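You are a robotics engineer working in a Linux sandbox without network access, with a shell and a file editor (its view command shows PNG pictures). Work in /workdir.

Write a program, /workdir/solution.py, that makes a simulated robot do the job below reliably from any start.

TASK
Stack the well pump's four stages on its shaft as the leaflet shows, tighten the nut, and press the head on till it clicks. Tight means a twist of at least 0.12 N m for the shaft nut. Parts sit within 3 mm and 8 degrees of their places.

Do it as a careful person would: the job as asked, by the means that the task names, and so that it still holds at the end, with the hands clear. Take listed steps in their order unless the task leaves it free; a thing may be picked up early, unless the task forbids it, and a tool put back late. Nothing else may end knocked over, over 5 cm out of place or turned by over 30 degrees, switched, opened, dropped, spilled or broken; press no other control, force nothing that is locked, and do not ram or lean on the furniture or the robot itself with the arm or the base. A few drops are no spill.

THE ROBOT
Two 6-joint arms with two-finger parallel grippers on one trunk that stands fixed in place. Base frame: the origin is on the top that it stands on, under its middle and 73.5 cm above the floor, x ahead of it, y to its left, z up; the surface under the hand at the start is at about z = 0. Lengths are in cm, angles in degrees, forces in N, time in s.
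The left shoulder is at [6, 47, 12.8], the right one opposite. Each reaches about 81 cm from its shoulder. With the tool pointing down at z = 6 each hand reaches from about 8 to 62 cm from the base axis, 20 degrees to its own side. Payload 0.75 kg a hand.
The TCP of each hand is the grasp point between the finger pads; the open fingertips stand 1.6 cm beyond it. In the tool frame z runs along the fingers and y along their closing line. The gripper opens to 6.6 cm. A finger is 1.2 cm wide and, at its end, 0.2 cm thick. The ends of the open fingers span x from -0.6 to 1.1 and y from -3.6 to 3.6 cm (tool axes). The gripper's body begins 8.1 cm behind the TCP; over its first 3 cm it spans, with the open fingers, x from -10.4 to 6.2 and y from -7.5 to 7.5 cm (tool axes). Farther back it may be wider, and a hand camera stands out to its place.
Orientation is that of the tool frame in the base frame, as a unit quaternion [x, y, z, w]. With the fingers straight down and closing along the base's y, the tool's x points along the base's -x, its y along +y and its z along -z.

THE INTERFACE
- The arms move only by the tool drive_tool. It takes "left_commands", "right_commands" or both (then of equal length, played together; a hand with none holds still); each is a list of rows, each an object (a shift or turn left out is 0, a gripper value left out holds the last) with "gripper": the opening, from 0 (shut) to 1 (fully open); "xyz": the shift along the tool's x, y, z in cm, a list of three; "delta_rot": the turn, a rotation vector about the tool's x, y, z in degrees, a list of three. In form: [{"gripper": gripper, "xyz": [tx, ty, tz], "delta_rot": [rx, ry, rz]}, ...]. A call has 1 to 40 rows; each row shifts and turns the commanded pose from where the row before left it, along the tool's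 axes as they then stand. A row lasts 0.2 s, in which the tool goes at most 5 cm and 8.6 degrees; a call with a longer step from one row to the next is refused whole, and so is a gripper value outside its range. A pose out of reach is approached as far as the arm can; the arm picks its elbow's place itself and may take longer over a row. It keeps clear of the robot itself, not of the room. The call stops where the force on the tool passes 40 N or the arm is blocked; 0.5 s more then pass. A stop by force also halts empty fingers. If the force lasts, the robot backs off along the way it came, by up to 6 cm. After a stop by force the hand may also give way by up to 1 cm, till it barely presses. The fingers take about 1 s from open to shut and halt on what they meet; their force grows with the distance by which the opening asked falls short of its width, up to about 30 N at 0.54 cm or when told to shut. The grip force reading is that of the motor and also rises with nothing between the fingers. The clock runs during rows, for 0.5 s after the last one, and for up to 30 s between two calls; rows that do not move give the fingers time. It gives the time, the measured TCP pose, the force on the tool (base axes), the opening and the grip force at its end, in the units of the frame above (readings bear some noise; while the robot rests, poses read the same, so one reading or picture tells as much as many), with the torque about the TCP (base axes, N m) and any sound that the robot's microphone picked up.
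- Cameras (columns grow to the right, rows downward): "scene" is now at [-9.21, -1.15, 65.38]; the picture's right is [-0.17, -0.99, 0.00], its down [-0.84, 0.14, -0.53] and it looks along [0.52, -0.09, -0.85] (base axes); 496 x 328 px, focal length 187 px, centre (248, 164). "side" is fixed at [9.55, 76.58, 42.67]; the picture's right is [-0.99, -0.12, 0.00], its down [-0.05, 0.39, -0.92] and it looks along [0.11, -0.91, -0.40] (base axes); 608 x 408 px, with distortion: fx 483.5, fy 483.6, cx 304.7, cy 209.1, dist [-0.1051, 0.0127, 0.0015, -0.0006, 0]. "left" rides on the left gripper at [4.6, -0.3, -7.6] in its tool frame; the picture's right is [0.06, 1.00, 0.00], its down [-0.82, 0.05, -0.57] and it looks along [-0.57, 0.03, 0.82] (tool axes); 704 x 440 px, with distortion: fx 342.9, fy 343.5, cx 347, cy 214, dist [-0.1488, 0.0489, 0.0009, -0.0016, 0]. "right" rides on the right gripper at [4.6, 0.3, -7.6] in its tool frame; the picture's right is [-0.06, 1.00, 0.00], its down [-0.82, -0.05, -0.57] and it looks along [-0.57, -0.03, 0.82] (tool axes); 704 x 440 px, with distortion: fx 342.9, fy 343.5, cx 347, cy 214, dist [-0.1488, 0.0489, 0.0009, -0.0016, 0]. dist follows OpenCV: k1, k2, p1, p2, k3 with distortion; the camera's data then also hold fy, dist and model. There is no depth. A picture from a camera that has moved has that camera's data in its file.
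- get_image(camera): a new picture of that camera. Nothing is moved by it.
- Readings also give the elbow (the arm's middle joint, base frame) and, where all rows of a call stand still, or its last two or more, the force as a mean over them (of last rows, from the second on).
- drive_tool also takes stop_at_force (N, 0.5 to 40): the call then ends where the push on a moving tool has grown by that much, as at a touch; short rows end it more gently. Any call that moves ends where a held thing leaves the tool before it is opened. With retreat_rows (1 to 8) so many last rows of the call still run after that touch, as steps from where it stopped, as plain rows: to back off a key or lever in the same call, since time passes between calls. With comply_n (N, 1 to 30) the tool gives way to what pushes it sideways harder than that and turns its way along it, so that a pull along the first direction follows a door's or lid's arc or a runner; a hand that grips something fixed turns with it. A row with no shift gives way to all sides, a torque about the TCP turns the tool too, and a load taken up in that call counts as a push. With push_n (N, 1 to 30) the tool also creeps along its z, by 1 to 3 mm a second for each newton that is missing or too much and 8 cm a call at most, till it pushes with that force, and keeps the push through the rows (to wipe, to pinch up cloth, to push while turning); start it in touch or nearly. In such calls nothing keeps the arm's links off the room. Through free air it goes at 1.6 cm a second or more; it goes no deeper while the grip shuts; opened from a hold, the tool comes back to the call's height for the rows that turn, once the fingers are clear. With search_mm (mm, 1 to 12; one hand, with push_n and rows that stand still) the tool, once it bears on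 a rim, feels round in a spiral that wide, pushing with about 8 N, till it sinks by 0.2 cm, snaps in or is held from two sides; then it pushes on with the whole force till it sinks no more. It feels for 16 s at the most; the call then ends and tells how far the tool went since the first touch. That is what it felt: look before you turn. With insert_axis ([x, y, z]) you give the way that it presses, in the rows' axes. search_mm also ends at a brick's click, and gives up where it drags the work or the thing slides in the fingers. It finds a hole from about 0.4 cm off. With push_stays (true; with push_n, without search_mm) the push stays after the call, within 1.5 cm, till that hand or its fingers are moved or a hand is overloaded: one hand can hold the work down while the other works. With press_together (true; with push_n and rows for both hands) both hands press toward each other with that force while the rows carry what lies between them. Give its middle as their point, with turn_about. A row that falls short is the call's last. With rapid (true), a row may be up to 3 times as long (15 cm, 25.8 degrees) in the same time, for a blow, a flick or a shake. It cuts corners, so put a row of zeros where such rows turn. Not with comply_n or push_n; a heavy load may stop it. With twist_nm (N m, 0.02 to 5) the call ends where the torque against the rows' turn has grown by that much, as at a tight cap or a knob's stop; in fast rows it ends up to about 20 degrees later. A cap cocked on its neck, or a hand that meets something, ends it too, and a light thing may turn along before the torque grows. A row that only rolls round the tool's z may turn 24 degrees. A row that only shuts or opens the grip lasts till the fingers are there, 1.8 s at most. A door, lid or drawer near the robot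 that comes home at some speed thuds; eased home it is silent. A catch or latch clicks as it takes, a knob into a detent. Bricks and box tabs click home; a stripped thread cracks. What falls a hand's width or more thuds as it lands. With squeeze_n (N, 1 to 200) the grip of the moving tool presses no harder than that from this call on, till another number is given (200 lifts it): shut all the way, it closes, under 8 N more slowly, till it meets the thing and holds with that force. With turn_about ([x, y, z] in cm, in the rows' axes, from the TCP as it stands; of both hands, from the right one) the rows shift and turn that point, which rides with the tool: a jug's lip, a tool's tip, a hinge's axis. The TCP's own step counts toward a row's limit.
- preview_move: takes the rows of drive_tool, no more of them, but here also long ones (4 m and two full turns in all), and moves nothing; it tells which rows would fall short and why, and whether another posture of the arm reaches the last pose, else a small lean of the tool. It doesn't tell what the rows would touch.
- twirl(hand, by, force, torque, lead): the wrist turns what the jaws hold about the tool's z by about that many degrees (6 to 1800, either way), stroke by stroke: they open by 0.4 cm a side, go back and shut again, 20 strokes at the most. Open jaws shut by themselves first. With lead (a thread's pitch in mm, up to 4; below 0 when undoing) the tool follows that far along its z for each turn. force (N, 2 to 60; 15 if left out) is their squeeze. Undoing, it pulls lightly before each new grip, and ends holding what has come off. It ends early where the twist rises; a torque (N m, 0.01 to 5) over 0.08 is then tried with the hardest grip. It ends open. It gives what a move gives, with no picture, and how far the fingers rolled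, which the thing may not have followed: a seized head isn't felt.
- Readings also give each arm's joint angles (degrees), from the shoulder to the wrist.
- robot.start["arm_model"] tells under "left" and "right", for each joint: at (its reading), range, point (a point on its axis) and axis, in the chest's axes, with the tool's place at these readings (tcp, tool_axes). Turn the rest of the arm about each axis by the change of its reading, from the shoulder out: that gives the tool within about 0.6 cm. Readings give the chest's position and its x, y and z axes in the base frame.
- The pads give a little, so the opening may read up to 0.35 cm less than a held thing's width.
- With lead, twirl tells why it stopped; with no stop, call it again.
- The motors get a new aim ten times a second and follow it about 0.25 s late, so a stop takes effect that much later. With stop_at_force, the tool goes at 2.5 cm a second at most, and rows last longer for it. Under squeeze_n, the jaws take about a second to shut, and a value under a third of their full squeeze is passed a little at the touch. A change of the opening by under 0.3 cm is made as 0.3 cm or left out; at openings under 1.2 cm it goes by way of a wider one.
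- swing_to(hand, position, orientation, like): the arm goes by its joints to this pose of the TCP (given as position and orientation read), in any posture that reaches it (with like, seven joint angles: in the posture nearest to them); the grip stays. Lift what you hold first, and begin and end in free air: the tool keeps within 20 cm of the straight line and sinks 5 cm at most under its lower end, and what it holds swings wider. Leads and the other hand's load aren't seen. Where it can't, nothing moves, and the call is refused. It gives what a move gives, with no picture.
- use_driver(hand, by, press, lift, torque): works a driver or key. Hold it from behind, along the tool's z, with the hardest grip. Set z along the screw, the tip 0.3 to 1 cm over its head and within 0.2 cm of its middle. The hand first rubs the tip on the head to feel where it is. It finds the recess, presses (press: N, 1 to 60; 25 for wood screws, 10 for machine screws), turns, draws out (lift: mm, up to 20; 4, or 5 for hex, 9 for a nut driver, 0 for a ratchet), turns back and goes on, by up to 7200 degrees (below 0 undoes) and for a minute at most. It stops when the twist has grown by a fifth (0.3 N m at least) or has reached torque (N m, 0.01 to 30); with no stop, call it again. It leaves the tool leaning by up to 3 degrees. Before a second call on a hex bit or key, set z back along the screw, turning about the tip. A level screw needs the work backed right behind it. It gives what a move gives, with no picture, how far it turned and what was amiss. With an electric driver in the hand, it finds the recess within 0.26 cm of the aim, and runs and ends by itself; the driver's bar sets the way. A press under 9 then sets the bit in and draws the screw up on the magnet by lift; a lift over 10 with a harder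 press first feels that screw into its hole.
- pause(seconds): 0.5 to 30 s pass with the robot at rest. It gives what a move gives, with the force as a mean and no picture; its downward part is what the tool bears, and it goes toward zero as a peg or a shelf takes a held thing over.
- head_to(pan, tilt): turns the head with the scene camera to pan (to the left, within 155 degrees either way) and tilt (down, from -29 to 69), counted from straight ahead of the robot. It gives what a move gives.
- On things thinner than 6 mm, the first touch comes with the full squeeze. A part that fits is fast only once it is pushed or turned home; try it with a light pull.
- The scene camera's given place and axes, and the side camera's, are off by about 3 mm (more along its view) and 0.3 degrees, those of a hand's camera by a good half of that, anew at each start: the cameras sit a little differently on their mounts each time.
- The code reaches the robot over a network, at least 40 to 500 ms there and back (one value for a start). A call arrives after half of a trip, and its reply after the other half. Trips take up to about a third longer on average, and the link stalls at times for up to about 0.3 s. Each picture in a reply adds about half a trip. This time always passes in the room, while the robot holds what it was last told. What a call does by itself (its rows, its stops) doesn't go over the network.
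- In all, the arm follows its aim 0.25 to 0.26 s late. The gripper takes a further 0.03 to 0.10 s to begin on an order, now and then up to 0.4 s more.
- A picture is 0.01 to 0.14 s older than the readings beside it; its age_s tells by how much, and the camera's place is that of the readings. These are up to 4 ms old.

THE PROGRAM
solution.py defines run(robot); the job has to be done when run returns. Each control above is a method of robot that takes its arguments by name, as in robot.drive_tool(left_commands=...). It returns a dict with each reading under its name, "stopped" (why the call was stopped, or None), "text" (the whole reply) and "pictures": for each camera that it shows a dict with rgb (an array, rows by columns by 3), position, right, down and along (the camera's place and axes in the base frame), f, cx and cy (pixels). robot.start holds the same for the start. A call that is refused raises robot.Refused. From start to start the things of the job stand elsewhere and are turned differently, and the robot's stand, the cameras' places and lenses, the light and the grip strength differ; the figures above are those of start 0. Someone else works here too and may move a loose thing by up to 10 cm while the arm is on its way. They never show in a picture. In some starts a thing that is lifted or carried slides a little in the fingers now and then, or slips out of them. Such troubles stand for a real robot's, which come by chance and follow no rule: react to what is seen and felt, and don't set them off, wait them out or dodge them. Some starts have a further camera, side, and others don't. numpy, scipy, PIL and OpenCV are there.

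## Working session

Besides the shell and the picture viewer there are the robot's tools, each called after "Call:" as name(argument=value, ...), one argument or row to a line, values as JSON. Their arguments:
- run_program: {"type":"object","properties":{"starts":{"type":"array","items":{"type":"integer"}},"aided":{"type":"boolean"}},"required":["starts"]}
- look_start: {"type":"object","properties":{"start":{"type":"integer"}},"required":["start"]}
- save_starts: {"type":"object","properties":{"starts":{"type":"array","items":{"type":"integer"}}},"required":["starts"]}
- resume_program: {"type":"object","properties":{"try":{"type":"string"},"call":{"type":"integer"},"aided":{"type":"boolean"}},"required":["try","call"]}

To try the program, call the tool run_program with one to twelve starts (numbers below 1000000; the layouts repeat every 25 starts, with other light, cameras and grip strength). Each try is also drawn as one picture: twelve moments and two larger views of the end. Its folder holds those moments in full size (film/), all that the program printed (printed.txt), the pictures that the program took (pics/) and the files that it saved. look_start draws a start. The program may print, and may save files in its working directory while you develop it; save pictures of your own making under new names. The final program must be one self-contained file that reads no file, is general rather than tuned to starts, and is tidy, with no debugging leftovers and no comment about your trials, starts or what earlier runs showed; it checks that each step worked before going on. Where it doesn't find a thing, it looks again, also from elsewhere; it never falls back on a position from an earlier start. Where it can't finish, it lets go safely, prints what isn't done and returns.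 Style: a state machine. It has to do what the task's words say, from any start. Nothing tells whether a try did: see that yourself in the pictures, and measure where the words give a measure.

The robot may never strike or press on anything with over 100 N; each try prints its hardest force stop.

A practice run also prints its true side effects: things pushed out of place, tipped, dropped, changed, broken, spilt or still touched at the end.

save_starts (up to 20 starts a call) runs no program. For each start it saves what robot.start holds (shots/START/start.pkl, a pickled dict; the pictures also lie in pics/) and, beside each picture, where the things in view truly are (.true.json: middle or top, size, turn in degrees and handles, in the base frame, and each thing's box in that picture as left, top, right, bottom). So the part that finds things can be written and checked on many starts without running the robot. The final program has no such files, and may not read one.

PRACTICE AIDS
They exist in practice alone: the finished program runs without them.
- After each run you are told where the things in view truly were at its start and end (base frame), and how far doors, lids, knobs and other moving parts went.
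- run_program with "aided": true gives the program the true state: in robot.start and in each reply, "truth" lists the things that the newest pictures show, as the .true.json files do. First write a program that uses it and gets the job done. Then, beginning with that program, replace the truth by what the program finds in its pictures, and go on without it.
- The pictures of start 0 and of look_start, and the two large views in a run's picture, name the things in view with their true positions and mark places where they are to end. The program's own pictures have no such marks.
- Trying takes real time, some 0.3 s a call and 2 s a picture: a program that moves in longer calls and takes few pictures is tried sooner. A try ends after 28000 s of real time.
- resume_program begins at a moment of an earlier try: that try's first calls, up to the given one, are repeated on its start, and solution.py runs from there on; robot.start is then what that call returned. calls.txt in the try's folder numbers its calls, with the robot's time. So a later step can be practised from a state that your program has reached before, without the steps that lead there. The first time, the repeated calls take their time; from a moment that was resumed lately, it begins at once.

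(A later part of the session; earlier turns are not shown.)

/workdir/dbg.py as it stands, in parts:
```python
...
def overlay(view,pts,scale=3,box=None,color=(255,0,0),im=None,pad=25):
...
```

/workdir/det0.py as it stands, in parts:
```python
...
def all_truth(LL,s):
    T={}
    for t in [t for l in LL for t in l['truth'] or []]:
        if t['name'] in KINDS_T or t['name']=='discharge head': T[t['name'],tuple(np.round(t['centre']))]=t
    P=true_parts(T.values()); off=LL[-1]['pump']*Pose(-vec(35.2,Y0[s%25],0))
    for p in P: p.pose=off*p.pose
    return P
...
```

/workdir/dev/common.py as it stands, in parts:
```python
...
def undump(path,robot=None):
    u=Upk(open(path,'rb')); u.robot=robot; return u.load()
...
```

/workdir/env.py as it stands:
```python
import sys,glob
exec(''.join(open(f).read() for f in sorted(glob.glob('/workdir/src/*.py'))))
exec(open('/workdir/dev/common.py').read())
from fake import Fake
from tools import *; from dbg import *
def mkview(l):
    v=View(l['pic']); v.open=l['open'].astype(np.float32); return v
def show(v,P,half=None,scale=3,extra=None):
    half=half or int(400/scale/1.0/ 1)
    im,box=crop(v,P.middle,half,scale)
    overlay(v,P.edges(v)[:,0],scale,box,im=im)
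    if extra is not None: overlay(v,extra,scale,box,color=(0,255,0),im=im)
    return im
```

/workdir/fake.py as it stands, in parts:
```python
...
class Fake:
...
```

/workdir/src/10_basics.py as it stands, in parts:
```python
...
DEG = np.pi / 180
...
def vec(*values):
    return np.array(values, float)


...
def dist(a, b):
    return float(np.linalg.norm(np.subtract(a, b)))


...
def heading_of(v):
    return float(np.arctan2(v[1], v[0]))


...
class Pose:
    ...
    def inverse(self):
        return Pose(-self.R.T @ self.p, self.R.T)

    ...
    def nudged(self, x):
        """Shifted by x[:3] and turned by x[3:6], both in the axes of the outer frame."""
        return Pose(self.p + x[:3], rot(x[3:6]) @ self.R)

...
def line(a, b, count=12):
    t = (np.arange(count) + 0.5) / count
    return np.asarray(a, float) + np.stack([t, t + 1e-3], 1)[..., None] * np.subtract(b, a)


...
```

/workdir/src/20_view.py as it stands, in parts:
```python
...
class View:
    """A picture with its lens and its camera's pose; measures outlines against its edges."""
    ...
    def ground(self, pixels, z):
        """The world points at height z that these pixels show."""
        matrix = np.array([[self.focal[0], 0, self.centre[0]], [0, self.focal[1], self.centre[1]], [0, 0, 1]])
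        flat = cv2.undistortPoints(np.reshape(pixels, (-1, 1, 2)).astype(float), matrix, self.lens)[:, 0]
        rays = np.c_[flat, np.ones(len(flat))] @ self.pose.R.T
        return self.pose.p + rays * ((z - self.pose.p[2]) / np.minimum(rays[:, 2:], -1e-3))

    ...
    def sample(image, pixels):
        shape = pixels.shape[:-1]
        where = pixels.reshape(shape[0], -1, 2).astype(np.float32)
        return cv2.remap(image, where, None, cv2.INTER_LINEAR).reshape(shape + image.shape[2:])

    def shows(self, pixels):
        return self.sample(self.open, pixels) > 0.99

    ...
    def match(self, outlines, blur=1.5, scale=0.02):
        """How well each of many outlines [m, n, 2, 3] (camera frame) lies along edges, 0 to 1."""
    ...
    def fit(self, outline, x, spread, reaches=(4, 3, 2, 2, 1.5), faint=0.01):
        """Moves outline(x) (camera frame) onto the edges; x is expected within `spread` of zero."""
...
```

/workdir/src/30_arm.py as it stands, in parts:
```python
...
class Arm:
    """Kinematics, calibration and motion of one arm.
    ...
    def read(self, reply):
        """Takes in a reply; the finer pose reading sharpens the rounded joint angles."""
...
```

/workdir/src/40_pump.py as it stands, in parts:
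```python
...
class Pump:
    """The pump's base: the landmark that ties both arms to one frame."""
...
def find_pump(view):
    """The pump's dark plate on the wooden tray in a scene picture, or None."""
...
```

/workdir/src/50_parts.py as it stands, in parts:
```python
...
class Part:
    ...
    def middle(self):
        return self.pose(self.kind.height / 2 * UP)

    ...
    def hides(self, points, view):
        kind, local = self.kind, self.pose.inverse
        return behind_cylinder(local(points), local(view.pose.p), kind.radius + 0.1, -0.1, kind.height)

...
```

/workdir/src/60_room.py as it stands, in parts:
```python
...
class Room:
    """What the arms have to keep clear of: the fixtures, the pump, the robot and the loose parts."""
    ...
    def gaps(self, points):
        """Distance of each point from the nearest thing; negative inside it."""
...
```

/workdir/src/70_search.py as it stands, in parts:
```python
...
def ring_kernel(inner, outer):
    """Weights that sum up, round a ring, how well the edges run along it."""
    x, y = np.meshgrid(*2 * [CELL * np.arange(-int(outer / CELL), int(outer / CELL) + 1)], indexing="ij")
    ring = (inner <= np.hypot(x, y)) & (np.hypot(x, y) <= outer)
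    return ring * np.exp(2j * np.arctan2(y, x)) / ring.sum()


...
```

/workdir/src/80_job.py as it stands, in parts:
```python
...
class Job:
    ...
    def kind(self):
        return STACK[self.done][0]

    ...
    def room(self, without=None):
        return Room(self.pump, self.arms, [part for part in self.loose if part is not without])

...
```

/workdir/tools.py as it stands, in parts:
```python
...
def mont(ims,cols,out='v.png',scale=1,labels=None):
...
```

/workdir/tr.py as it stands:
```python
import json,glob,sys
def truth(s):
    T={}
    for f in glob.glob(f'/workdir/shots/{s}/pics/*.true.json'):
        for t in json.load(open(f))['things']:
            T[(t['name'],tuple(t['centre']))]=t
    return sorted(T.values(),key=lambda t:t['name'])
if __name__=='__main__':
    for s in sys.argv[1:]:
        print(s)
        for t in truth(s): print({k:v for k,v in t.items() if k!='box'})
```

```bash
cd /workdir; cat dry.py fake.py
```

```text
"""kinematic dry run: arms follow exactly; vision stubbed"""
exec(open('/workdir/env.py').read())
from tr import truth
class Dry(Fake):
    def __init__(s,n):
        Fake.__init__(s,n); s.t=0; s.n=0; s.last=s.start
def dry_drive(self,aims,jaws=None,**o):
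    last=self.chain(self.aim)[2]
    for a in aims:
        p=self.chain(a)[2]; d=p.offset_from(last); last=p
        assert np.linalg.norm(d[:3])<=5 and np.linalg.norm(d[3:])<=8.6*DEG,('long row',d)
    self.aim=aims[-1].copy(); self.joints=self.target.copy() if hasattr(self,'target') else self.aim
    self.robot.t+=0.5+0.2*len(aims); self.robot.n+=1
    if jaws is not None: self.opening=max(np.ravel(jaws)[-1],self.robot.job.kind.width-0.2)
    return self.reply
Arm.drive=dry_drive
Arm.rest=lambda self:None
def dry_look(self):
    self.robot.pics+=1; v=type('V',(),{})(); v.pose=self.camera_at(self.joints); return v
Arm.look=dry_look
def ok(self,*a): self.support=1
Part.locate=Part.locate_held=Part.refine=ok
Pump.find_tip=lambda self,*a:self.pose.p
def sight(self,arm,*a): arm.sightings.append(0)
Pump.sight=sight
def ff(self,v): self.finger_fit=1
Arm.find_fingers=ff
import builtins
Y0={s:y for y,ss in {-15:(14,22),-10:(0,1,2,3,5,7,9,17,20,21,23,24),-5:(16,),0:(4,8,10,11,12,13,15,18),5:(6,19)}.items() for s in ss}
def layout(s):
    T=truth(s); y0=Y0[s%25]
    return true_parts(T),y0
if __name__=='__main__':
  for s in map(int,sys.argv[1:]):
    parts,y0=layout(s); R=Dry(s); R.pics=0; job=Job(R); R.job=job; t0=time.time()
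    job.pump=Pump(Pose(vec(35.2,y0,0)))
    Job.seek_pump=lambda self:self.calibrate
    def survey(self): self.loose=parts; return self.choose
    Job.survey=survey
    state=job.clear_view; out=[]; _p=builtins.print; print=lambda *a,**k:None
    while state and job.done<len(STACK):
        if state.__name__=='choose' and not any(p.kind is job.kind for p in job.loose): out.append(job.kind.name[:3]+':none'); job.done+=1; continue
        try:
            name=state.__name__; state=state()
            if name=='pick': g=job.grasp; out.append(f"{job.kind.name[:3]}:{g.arm.side[0]}{np.arctan2(-g.held.R[0,2],-g.held.R[2,2])/DEG:.0f}")
        except Trouble as t:
            out.append(f'!!{name}:{t}{[p.middle.round(1) for p in job.loose if p.kind is job.kind]}'); job.done+=1; state=job.choose
    print=_p; print(s,y0,' '.join(out),'sim %.0f calls %d pics %d cpu %.0f'%(R.t,R.n,R.pics,time.time()-t0),flush=True)
import pickle
class Fake:
    class Refused(Exception): pass
    def __init__(s,n=0): s.start=pickle.load(open(f'/workdir/shots/{n}/start.pkl','rb'))
```

```bash
cd /workdir; cat tools.py dbg.py tr.py; cat > sv.py <<'E'
exec(open('/workdir/det0.py').read().split("if __name__")[0])
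from PIL import Image
d=sys.argv[1]; s=int(d.split('start')[1])
LL=undump(f'{d}/log.pkl'); L=[l for l in LL if l['state']=='survey'][:12]
ims=[l['pic']['rgb'] for l in L]
rows=[np.concatenate(ims[i:i+3],1) for i in range(0,12,3)]
Image.fromarray(np.concatenate(rows,0)).save('v.png')
E
python3 sv.py runs/019_start2
```

```text
import cv2,numpy as np,pickle
def mont(ims,cols,out='v.png',scale=1,labels=None):
    h=max(i.shape[0] for i in ims); w=max(i.shape[1] for i in ims)
    rows=(len(ims)+cols-1)//cols
    H,W=int(h*scale),int(w*scale)
    M=np.zeros((rows*H,cols*W,3),np.uint8)
    for k,i in enumerate(ims):
        if i.ndim==2: i=np.dstack([i]*3)
        i=np.clip(i,0,255).astype(np.uint8)
        j=cv2.resize(i,(int(i.shape[1]*scale),int(i.shape[0]*scale)),interpolation=cv2.INTER_CUBIC if scale>1 else cv2.INTER_AREA)
        if labels: cv2.putText(j,str(labels[k]),(3,14),0,0.5,(255,255,0),1)
        M[k//cols*H:k//cols*H+j.shape[0],k%cols*W:k%cols*W+j.shape[1]]=j
    cv2.imwrite('/workdir/'+out,M[...,::-1])
def load(p): return pickle.load(open(p,'rb'))
import cv2,numpy as np
def overlay(view,pts,scale=3,box=None,color=(255,0,0),im=None,pad=25):
    uv=view.project(pts) if pts.shape[-1]==3 else pts
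    uv=uv.reshape(-1,2)
    H,W=view.rgb.shape[:2]
    if box is None:
        lo=np.clip(uv.min(0)-pad,0,[W-10,H-10]).astype(int); hi=np.clip(uv.max(0)+pad,10,[W,H]).astype(int); box=(*lo,*hi)
    if im is None: im=cv2.resize(view.rgb[box[1]:box[3],box[0]:box[2]],None,fx=scale,fy=scale,interpolation=cv2.INTER_CUBIC)
    for p in (uv-box[:2]+.5)*scale-.5:
        if np.all(np.abs(p)<1e4): cv2.circle(im,(int(p[0]*16),int(p[1]*16)),16,color,-1,cv2.LINE_AA,4)
    return im
def crop(view,p,half,scale):
    c=view.project(np.array([p]))[0].round().astype(int)
    big=cv2.copyMakeBorder(view.rgb,400,400,400,400,0)
    c=np.clip(c,-400+half,[view.rgb.shape[1]+400-half,view.rgb.shape[0]+400-half])
    box=(c[0]-half,c[1]-half,c[0]+half,c[1]+half)
    return cv2.resize(big[box[1]+400:box[3]+400,box[0]+400:box[2]+400],None,fx=scale,fy=scale,interpolation=cv2.INTER_CUBIC),box
import json,glob,sys
def truth(s):
    T={}
    for f in glob.glob(f'/workdir/shots/{s}/pics/*.true.json'):
        for t in json.load(open(f))['things']:
            T[(t['name'],tuple(t['centre']))]=t
    return sorted(T.values(),key=lambda t:t['name'])
if __name__=='__main__':
    for s in sys.argv[1:]:
        print(s)
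        for t in truth(s): print({k:v for k,v in t.items() if k!='box'})
```

View /workdir/v.png

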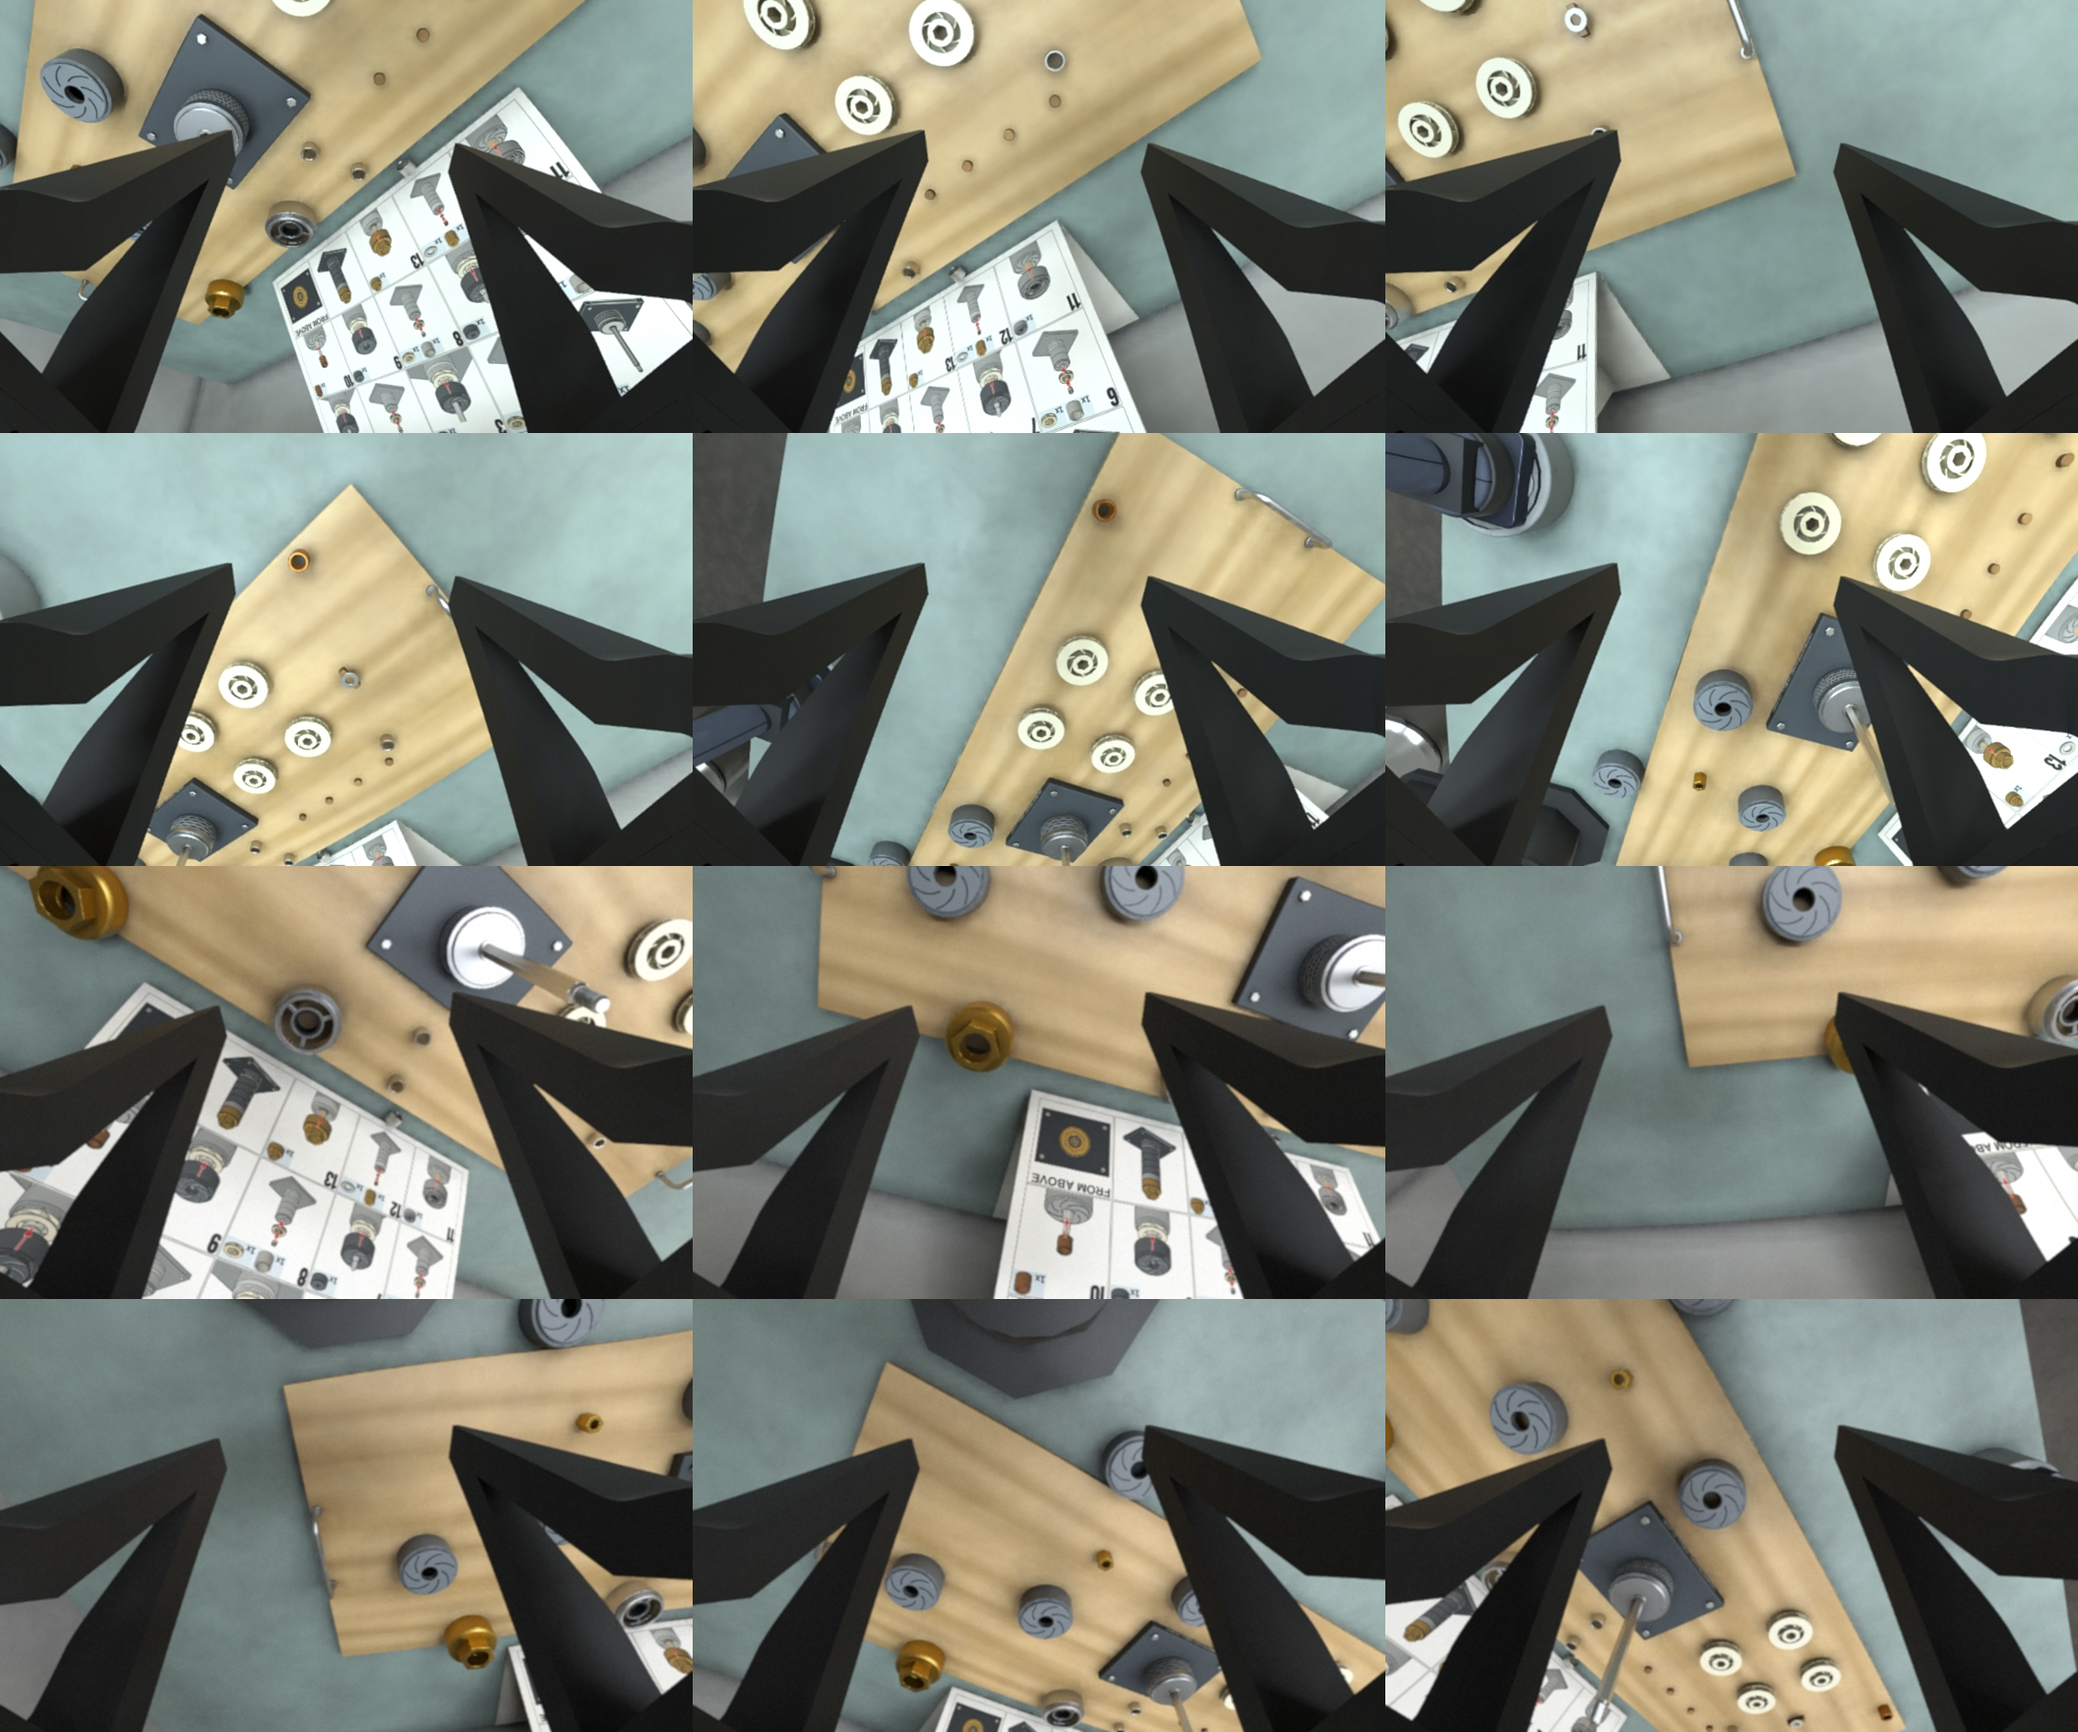

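```bash
cd /workdir; cat > det2.py <<'E'
exec(open('/workdir/det0.py').read().split("if __name__")[0])
R=Fake(0); arms=[Arm(R,'right'),Arm(R,'left')]
def cands(view, middle, reach, room):
    x, y = np.meshgrid(*2 * [np.arange(-reach - 3, reach + 3, CELL)], indexing="ij")
    local = view.pose.inverse(np.stack([x + middle[0], y + middle[1], np.full_like(x, SEARCH_LEVEL)], -1))
    pixels = view.pixels(local.astype(np.float32))
    shown = view.shows(pixels) & (np.linalg.norm(local, axis=-1) < np.minimum(2 * local[..., 2], 45))
    top = cv2.GaussianBlur(np.log(view.sample(view.light, pixels) + 0.04), (0, 0), 1.0)
    slope = cv2.Scharr(top, -1, 0, 1) + 1j * cv2.Scharr(top, -1, 1, 0)
    en=(np.abs(slope) ** 2).sum(2)
    grain = shown * (slope ** 2).sum(2) / (en + 1)
    e2=shown*en/(en+4); g2=shown*(slope ** 2).sum(2)/(en+4)
    B=lambda a:cv2.GaussianBlur(np.float32(a),(0,0),6)
    lam=B(e2)-np.hypot(B(g2.real),B(g2.imag))
    found = []
    for large, rim, apart in ((True, (2.35, 3.05), 41), (False, (0.5, 1.0), 17)):
        roundness = sum(cv2.filter2D(np.float32(part(grain)), -1, part(ring_kernel(*rim))) for part in (np.real, np.imag))
        peaks = (roundness > 0.13) & (roundness == cv2.dilate(roundness, np.ones((apart, apart))))& shown & (np.hypot(x, y) < reach)
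        found += [(pixel, large,r,l) for pixel,r,l in zip(pixels[peaks],roundness[peaks],lam[peaks])]
    return found
S=collections.defaultdict(list); t0=time.time(); F=[]
for s in (2,7,14,10):
    LL=undump(f'runs/019_start{s}/log.pkl'); L=[l for l in LL if l['state']=='survey'][:12]; P=all_truth(LL[:24],s); pump=Pump(L[0]['pump']); room=Room(pump,arms,[])
    best={id(p):0 for p in P}
    for l in L:
        v=mkview(l); mid=v.ground(vec(352,110),2)[0]
        for px,large,r,lam in cands(v,mid,22,room):
            d=[dist(v.ground(px,p.middle[2]+p.kind.height/2*(not p.lying))[0][:2],p.middle[:2]) +99*((p.kind.radius>2)!=large) for p in P]; k=np.argmin(d)
            spot=v.ground(px,1.5)[0]; g=room.gaps(np.linspace(v.ground(px,2.0)[0],v.pose.p,60)).min()
            if d[k]<1.0+large*0.5: S[P[k].kind.name+'L'*int(P[k].lying)].append(np.r_[r,lam,d[k],g]); best[id(P[k])]=max(best[id(P[k])],r)
            elif not any(p.hides(v.ground(px,1.5),v)[0] or dist(spot[:2],p.middle[:2])<p.kind.radius+1 for p in P) and g>-0.1:
                S['false%d'%large].append(np.r_[r,lam,0,g])
                if not large and lam>0.15: F.append((v,px,r,lam,g,pump.pose.inverse(spot)))
    print(s,len(P),[(p.kind.name,round(float(best[id(p)]),2)) for p in P if best[id(p)]<0.4])
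print(time.time()-t0)
for k,a in S.items():
    a=np.array(a); print(k,len(a),*[np.percentile(a[:,i],[0,10,50,90,100]).round(2) for i in range(4)])
print(len(F))
F.sort(key=lambda f:-f[3])
mont([cv2.resize(cv2.getRectSubPix(v.rgb,(64,64),tuple(map(float,px))),None,fx=2,fy=2) for v,px,*_ in F[:96]],12,labels=['%.2f %.2f %.1f'%f[2:5] for f in F[:96]])
E
python3 det2.py
```

```text
2 16 [('diffuser', 0.0), ('spacer', 0.39)]
7 16 []
14 16 [('diffuser', 0.23)]
10 16 []
20.814719438552856
false1 432 [0.13 0.14 0.17 0.24 0.72] [0.   0.01 0.01 0.04 0.6 ] [0. 0. 0. 0. 0.] [0.01 0.8  0.8  2.   2.  ]
spider 7 [0.5  0.55 0.67 0.7  0.72] [0.53 0.57 0.62 0.65 0.67] [0.15 0.15 0.25 0.51 0.52] [0.8 0.8 0.8 0.8 0.8]
false0 1606 [0.13 0.14 0.17 0.25 0.78] [0.   0.01 0.05 0.2  0.64] [0. 0. 0. 0. 0.] [-0.1   0.38  0.8   1.4   2.  ]
spacer 28 [0.53 0.58 0.65 0.82 0.9 ] [0.48 0.52 0.56 0.64 0.65] [0.02 0.03 0.1  0.23 0.26] [0.8  0.8  0.8  0.8  0.82]
spacerL 8 [0.31 0.32 0.38 0.4  0.44] [0.34 0.36 0.42 0.49 0.56] [0.34 0.46 0.69 0.84 0.86] [0.85 0.89 1.66 1.78 1.81]
impeller 45 [0.36 0.44 0.6  0.67 0.69] [0.38 0.61 0.74 0.79 0.82] [0.07 0.22 0.46 0.69 1.09] [0.2 0.2 0.2 0.2 0.2]
washer 7 [0.65 0.65 0.66 0.88 0.91] [0.55 0.56 0.59 0.69 0.73] [0.09 0.1  0.15 0.26 0.27] [-0. -0.  0.  0.  0.]
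bush 6 [0.67 0.74 0.84 0.92 0.94] [0.59 0.63 0.68 0.73 0.77] [0.06 0.06 0.1  0.14 0.14] [0.8 0.8 0.8 2.  2. ]
diffuser 26 [0.23 0.43 0.53 0.59 0.61] [0.1  0.28 0.55 0.66 0.69] [0.05 0.09 0.22 0.93 1.36] [0.8 0.8 0.8 2.  2. ]
nut 6 [0.67 0.67 0.72 0.78 0.79] [0.7  0.7  0.71 0.72 0.72] [0.06 0.06 0.12 0.25 0.33] [0.8 0.8 0.8 0.8 0.8]
nutL 3 [0.5  0.52 0.59 0.63 0.65] [0.31 0.34 0.47 0.48 0.48] [0.09 0.21 0.69 0.82 0.85] [1.86 1.86 1.88 1.98 2.  ]
bushL 1 [0.53 0.53 0.53 0.53 0.53] [0.35 0.35 0.35 0.35 0.35] [0.42 0.42 0.42 0.42 0.42] [2. 2. 2. 2. 2.]
250
```

View /workdir/v.png

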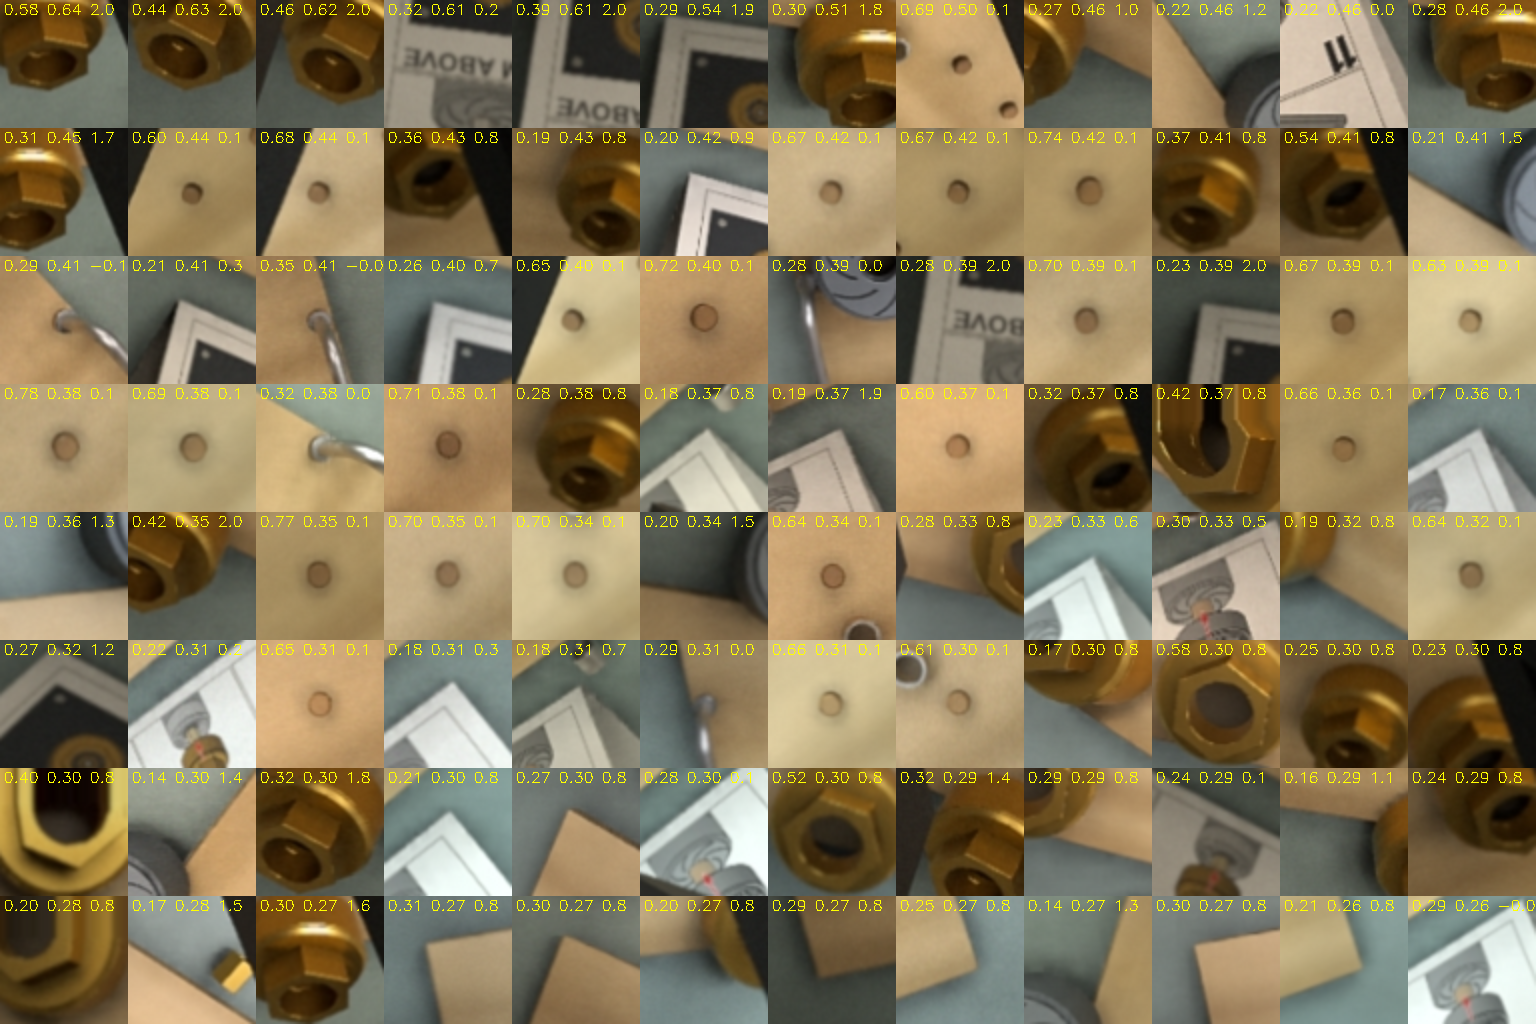

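```bash
cd /workdir; cat > ortho.py <<'E'
exec(open('/workdir/det0.py').read().split("if __name__")[0])
ims=[]
for s in (2,7,14,10):
    LL=undump(f'runs/019_start{s}/log.pkl'); L=[l for l in LL if l['state']=='survey'][:12]; pump=Pump(L[0]['pump'])
    y,x=np.meshgrid(np.arange(-56,56,0.1),np.arange(26,-28,-0.1)); G=pump.pose(np.stack([x,-y,0*x],-1))
    best=np.full(x.shape,99.); im=np.zeros(x.shape+(3,),np.uint8)
    for l in L:
        v=mkview(l); loc=v.pose.inverse(G); px=v.pixels(loc); d=np.linalg.norm(loc,axis=-1); ok=v.shows(px)&(d<2*loc[...,2])&(d<best)
        im[ok]=v.sample(v.rgb,px)[ok]; best[ok]=d[ok]
    for yy in range(-50,51,10): cv2.line(im,(int((56-yy)*10),0),(int((56-yy)*10),80),(255,0,0),1); cv2.putText(im,str(yy),(int((56-yy)*10),15),0,0.4,(255,255,0))
    cv2.line(im,(0,70),(1120,70),(255,0,0),1)
    ims.append(im); print(s,pump.pose.p)
mont(ims,2,scale=0.9)
E
python3 ortho.py
```

```text
2 [35.99244861 -9.36786307  0.        ]
7 [35.08888238 -9.77952244  0.        ]
14 [ 35.92267004 -14.64008663   0.        ]
10 [35.81090464  0.47748827  0.        ]
```

View /workdir/v.png

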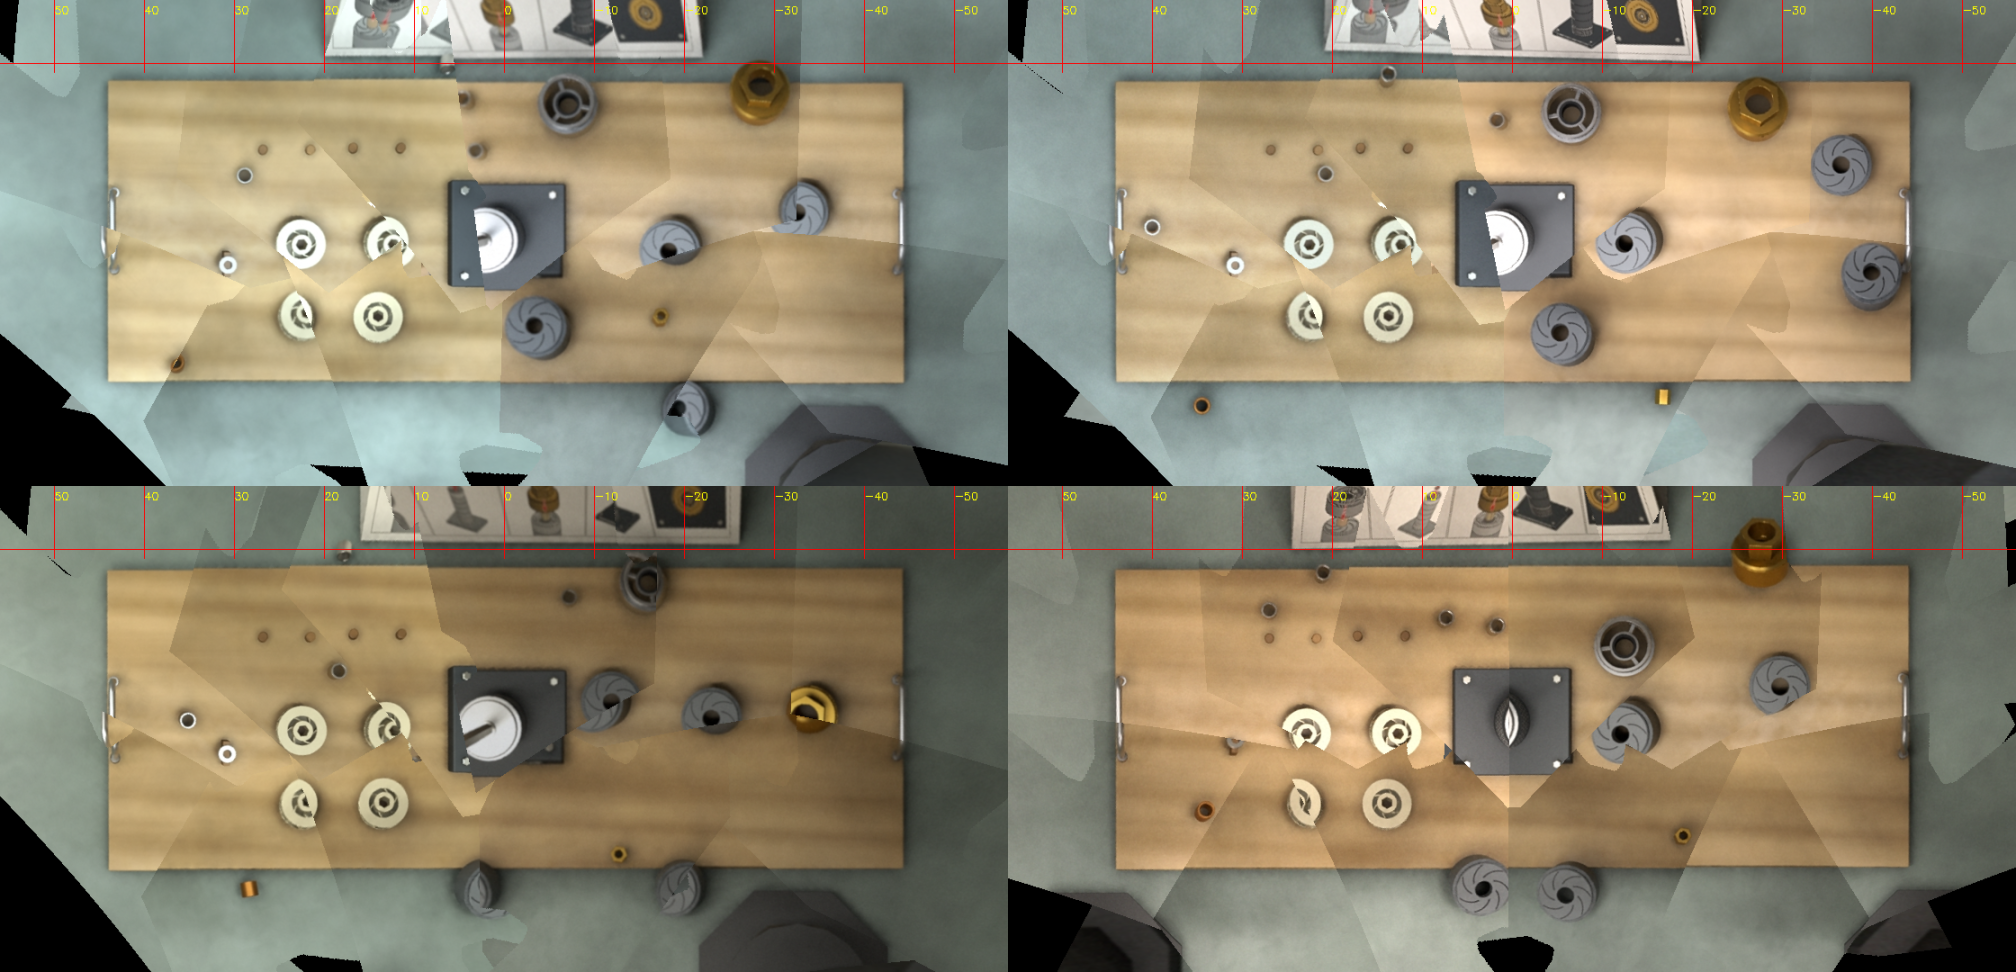

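```bash
cd /workdir; cat > lf.py <<'E'
exec(open('/workdir/env.py').read())
def outl(w,h,lean):
    top=h*vec(np.sin(lean),0,np.cos(lean)); s=vec(0,w,0)
    return np.r_[line(-s,s,40),line(s,s+top,24),line(-s,-s+top,24),line(-s+top,s+top,10)]
ims=[]
for s in range(25):
    v=View(Fake(s).start['pictures']['scene']); pump=find_pump(v)
    if pump is None: print(s,'no pump'); continue
    E=outl(21,29.7,30*DEG)
    G=[pump.pose*Pose(vec(x,y,0)) for x in np.arange(18,23,0.4) for y in np.arange(-10,10,0.4)]
    g=G[np.argmax(v.match(np.array([v.pose.inverse(p(E)) for p in G]),1.5,0.1))]
    pl=lambda x:g.nudged(vec(x[0],x[1],0,0,0,x[2]))
    f=v.fit(lambda x:v.pose.inverse(pl(x)(outl(21+x[3],29.7+x[4],30*DEG+x[5]))),np.zeros(6),(1,1,0.05,1,3,0.2),(5,4,3,2,1.5))
    P=pump.pose.inverse*pl(f.x); print(s,P.p.round(2),round(heading_of(P.R[:,0])/DEG,1),f.x[3:5].round(2),round(f.x[5]/DEG,1),round(f.support,2),f.seen)
    if s in(2,7,14,10): ims.append(overlay(v,pl(f.x)(outl(21+f.x[3],29.7+f.x[4],30*DEG+f.x[5]))[:,0],2,(0,0,496,200)))
mont(ims,2)
E
python3 lf.py
```

```text
0 [19.53  0.83  0.  ] 0.4 [ 0.39 -0.07] -0.2 0.88 98
1 [19.71 -0.11  0.  ] -0.3 [0.23 0.71] 0.1 0.88 98
2 [20.05 -1.03  0.  ] 0.6 [0.42 0.97] -0.2 0.85 98
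3 [20.34 -1.13  0.  ] -0.8 [ 0.28 -0.06] 0.4 0.78 98
4 [20.39  4.71  0.  ] 0.6 [ 0.22 -0.05] -0.2 0.98 92
5 [20.14 -2.48  0.  ] -1.3 [ 0.33 -0.  ] 0.6 0.9 80
6 [20.16 -5.06  0.  ] -0.2 [0.28 0.83] -0.3 1.0 98
7 [19.92  0.03  0.  ] -1.5 [ 0.25 -0.09] 0.0 0.86 98
8 [20.61  3.25  0.  ] -0.3 [ 0.28 -0.  ] -0.1 1.0 77
9 [19.58 -0.16  0.  ] 0.2 [0.12 0.51] 2.0 0.74 98
10 [19.78  3.52  0.  ] 0.7 [0.24 0.72] 0.1 1.0 98
11 [19.22 -0.11  0.  ] -0.5 [ 0.09 -0.27] -0.0 0.88 98
12 [20.09  1.19  0.  ] 0.8 [0.07 0.52] 0.8 1.0 98
13 [19.64 -0.54  0.  ] -1.4 [0.1 0. ] 0.0 1.0 81
14 [20.   -5.22  0.  ] -0.3 [0.43 0.06] 3.3 0.82 98
15 [20.42  1.23  0.  ] -0.4 [0.43 0.92] 0.4 0.85 98
16 [20.72 -1.68  0.  ] -0.4 [0.19 0.73] -0.4 0.83 98
17 [19.09 -1.5   0.  ] 0.2 [0.29 0.82] 2.6 0.81 98
18 [20.06  6.67  0.  ] -2.4 [0.32 0.8 ] 0.4 1.0 98
19 [19.77  1.92  0.  ] -0.9 [0.12 0.49] 0.5 1.0 98
20 [20.03 -1.1   0.  ] -0.9 [0.49 0.24] 0.1 0.86 98
21 [18.84  0.34  0.  ] -0.4 [ 0.3  -0.02] -0.4 0.9 98
22 [19.97  0.01  0.  ] 0.3 [ 0.25 -0.  ] -0.1 0.87 82
23 [20.86  0.29  0.  ] 0.6 [0.36 0.22] 2.4 0.76 98
24 [19.97 -0.06  0.  ] 0.0 [0.34 0.88] 0.1 0.88 98
```

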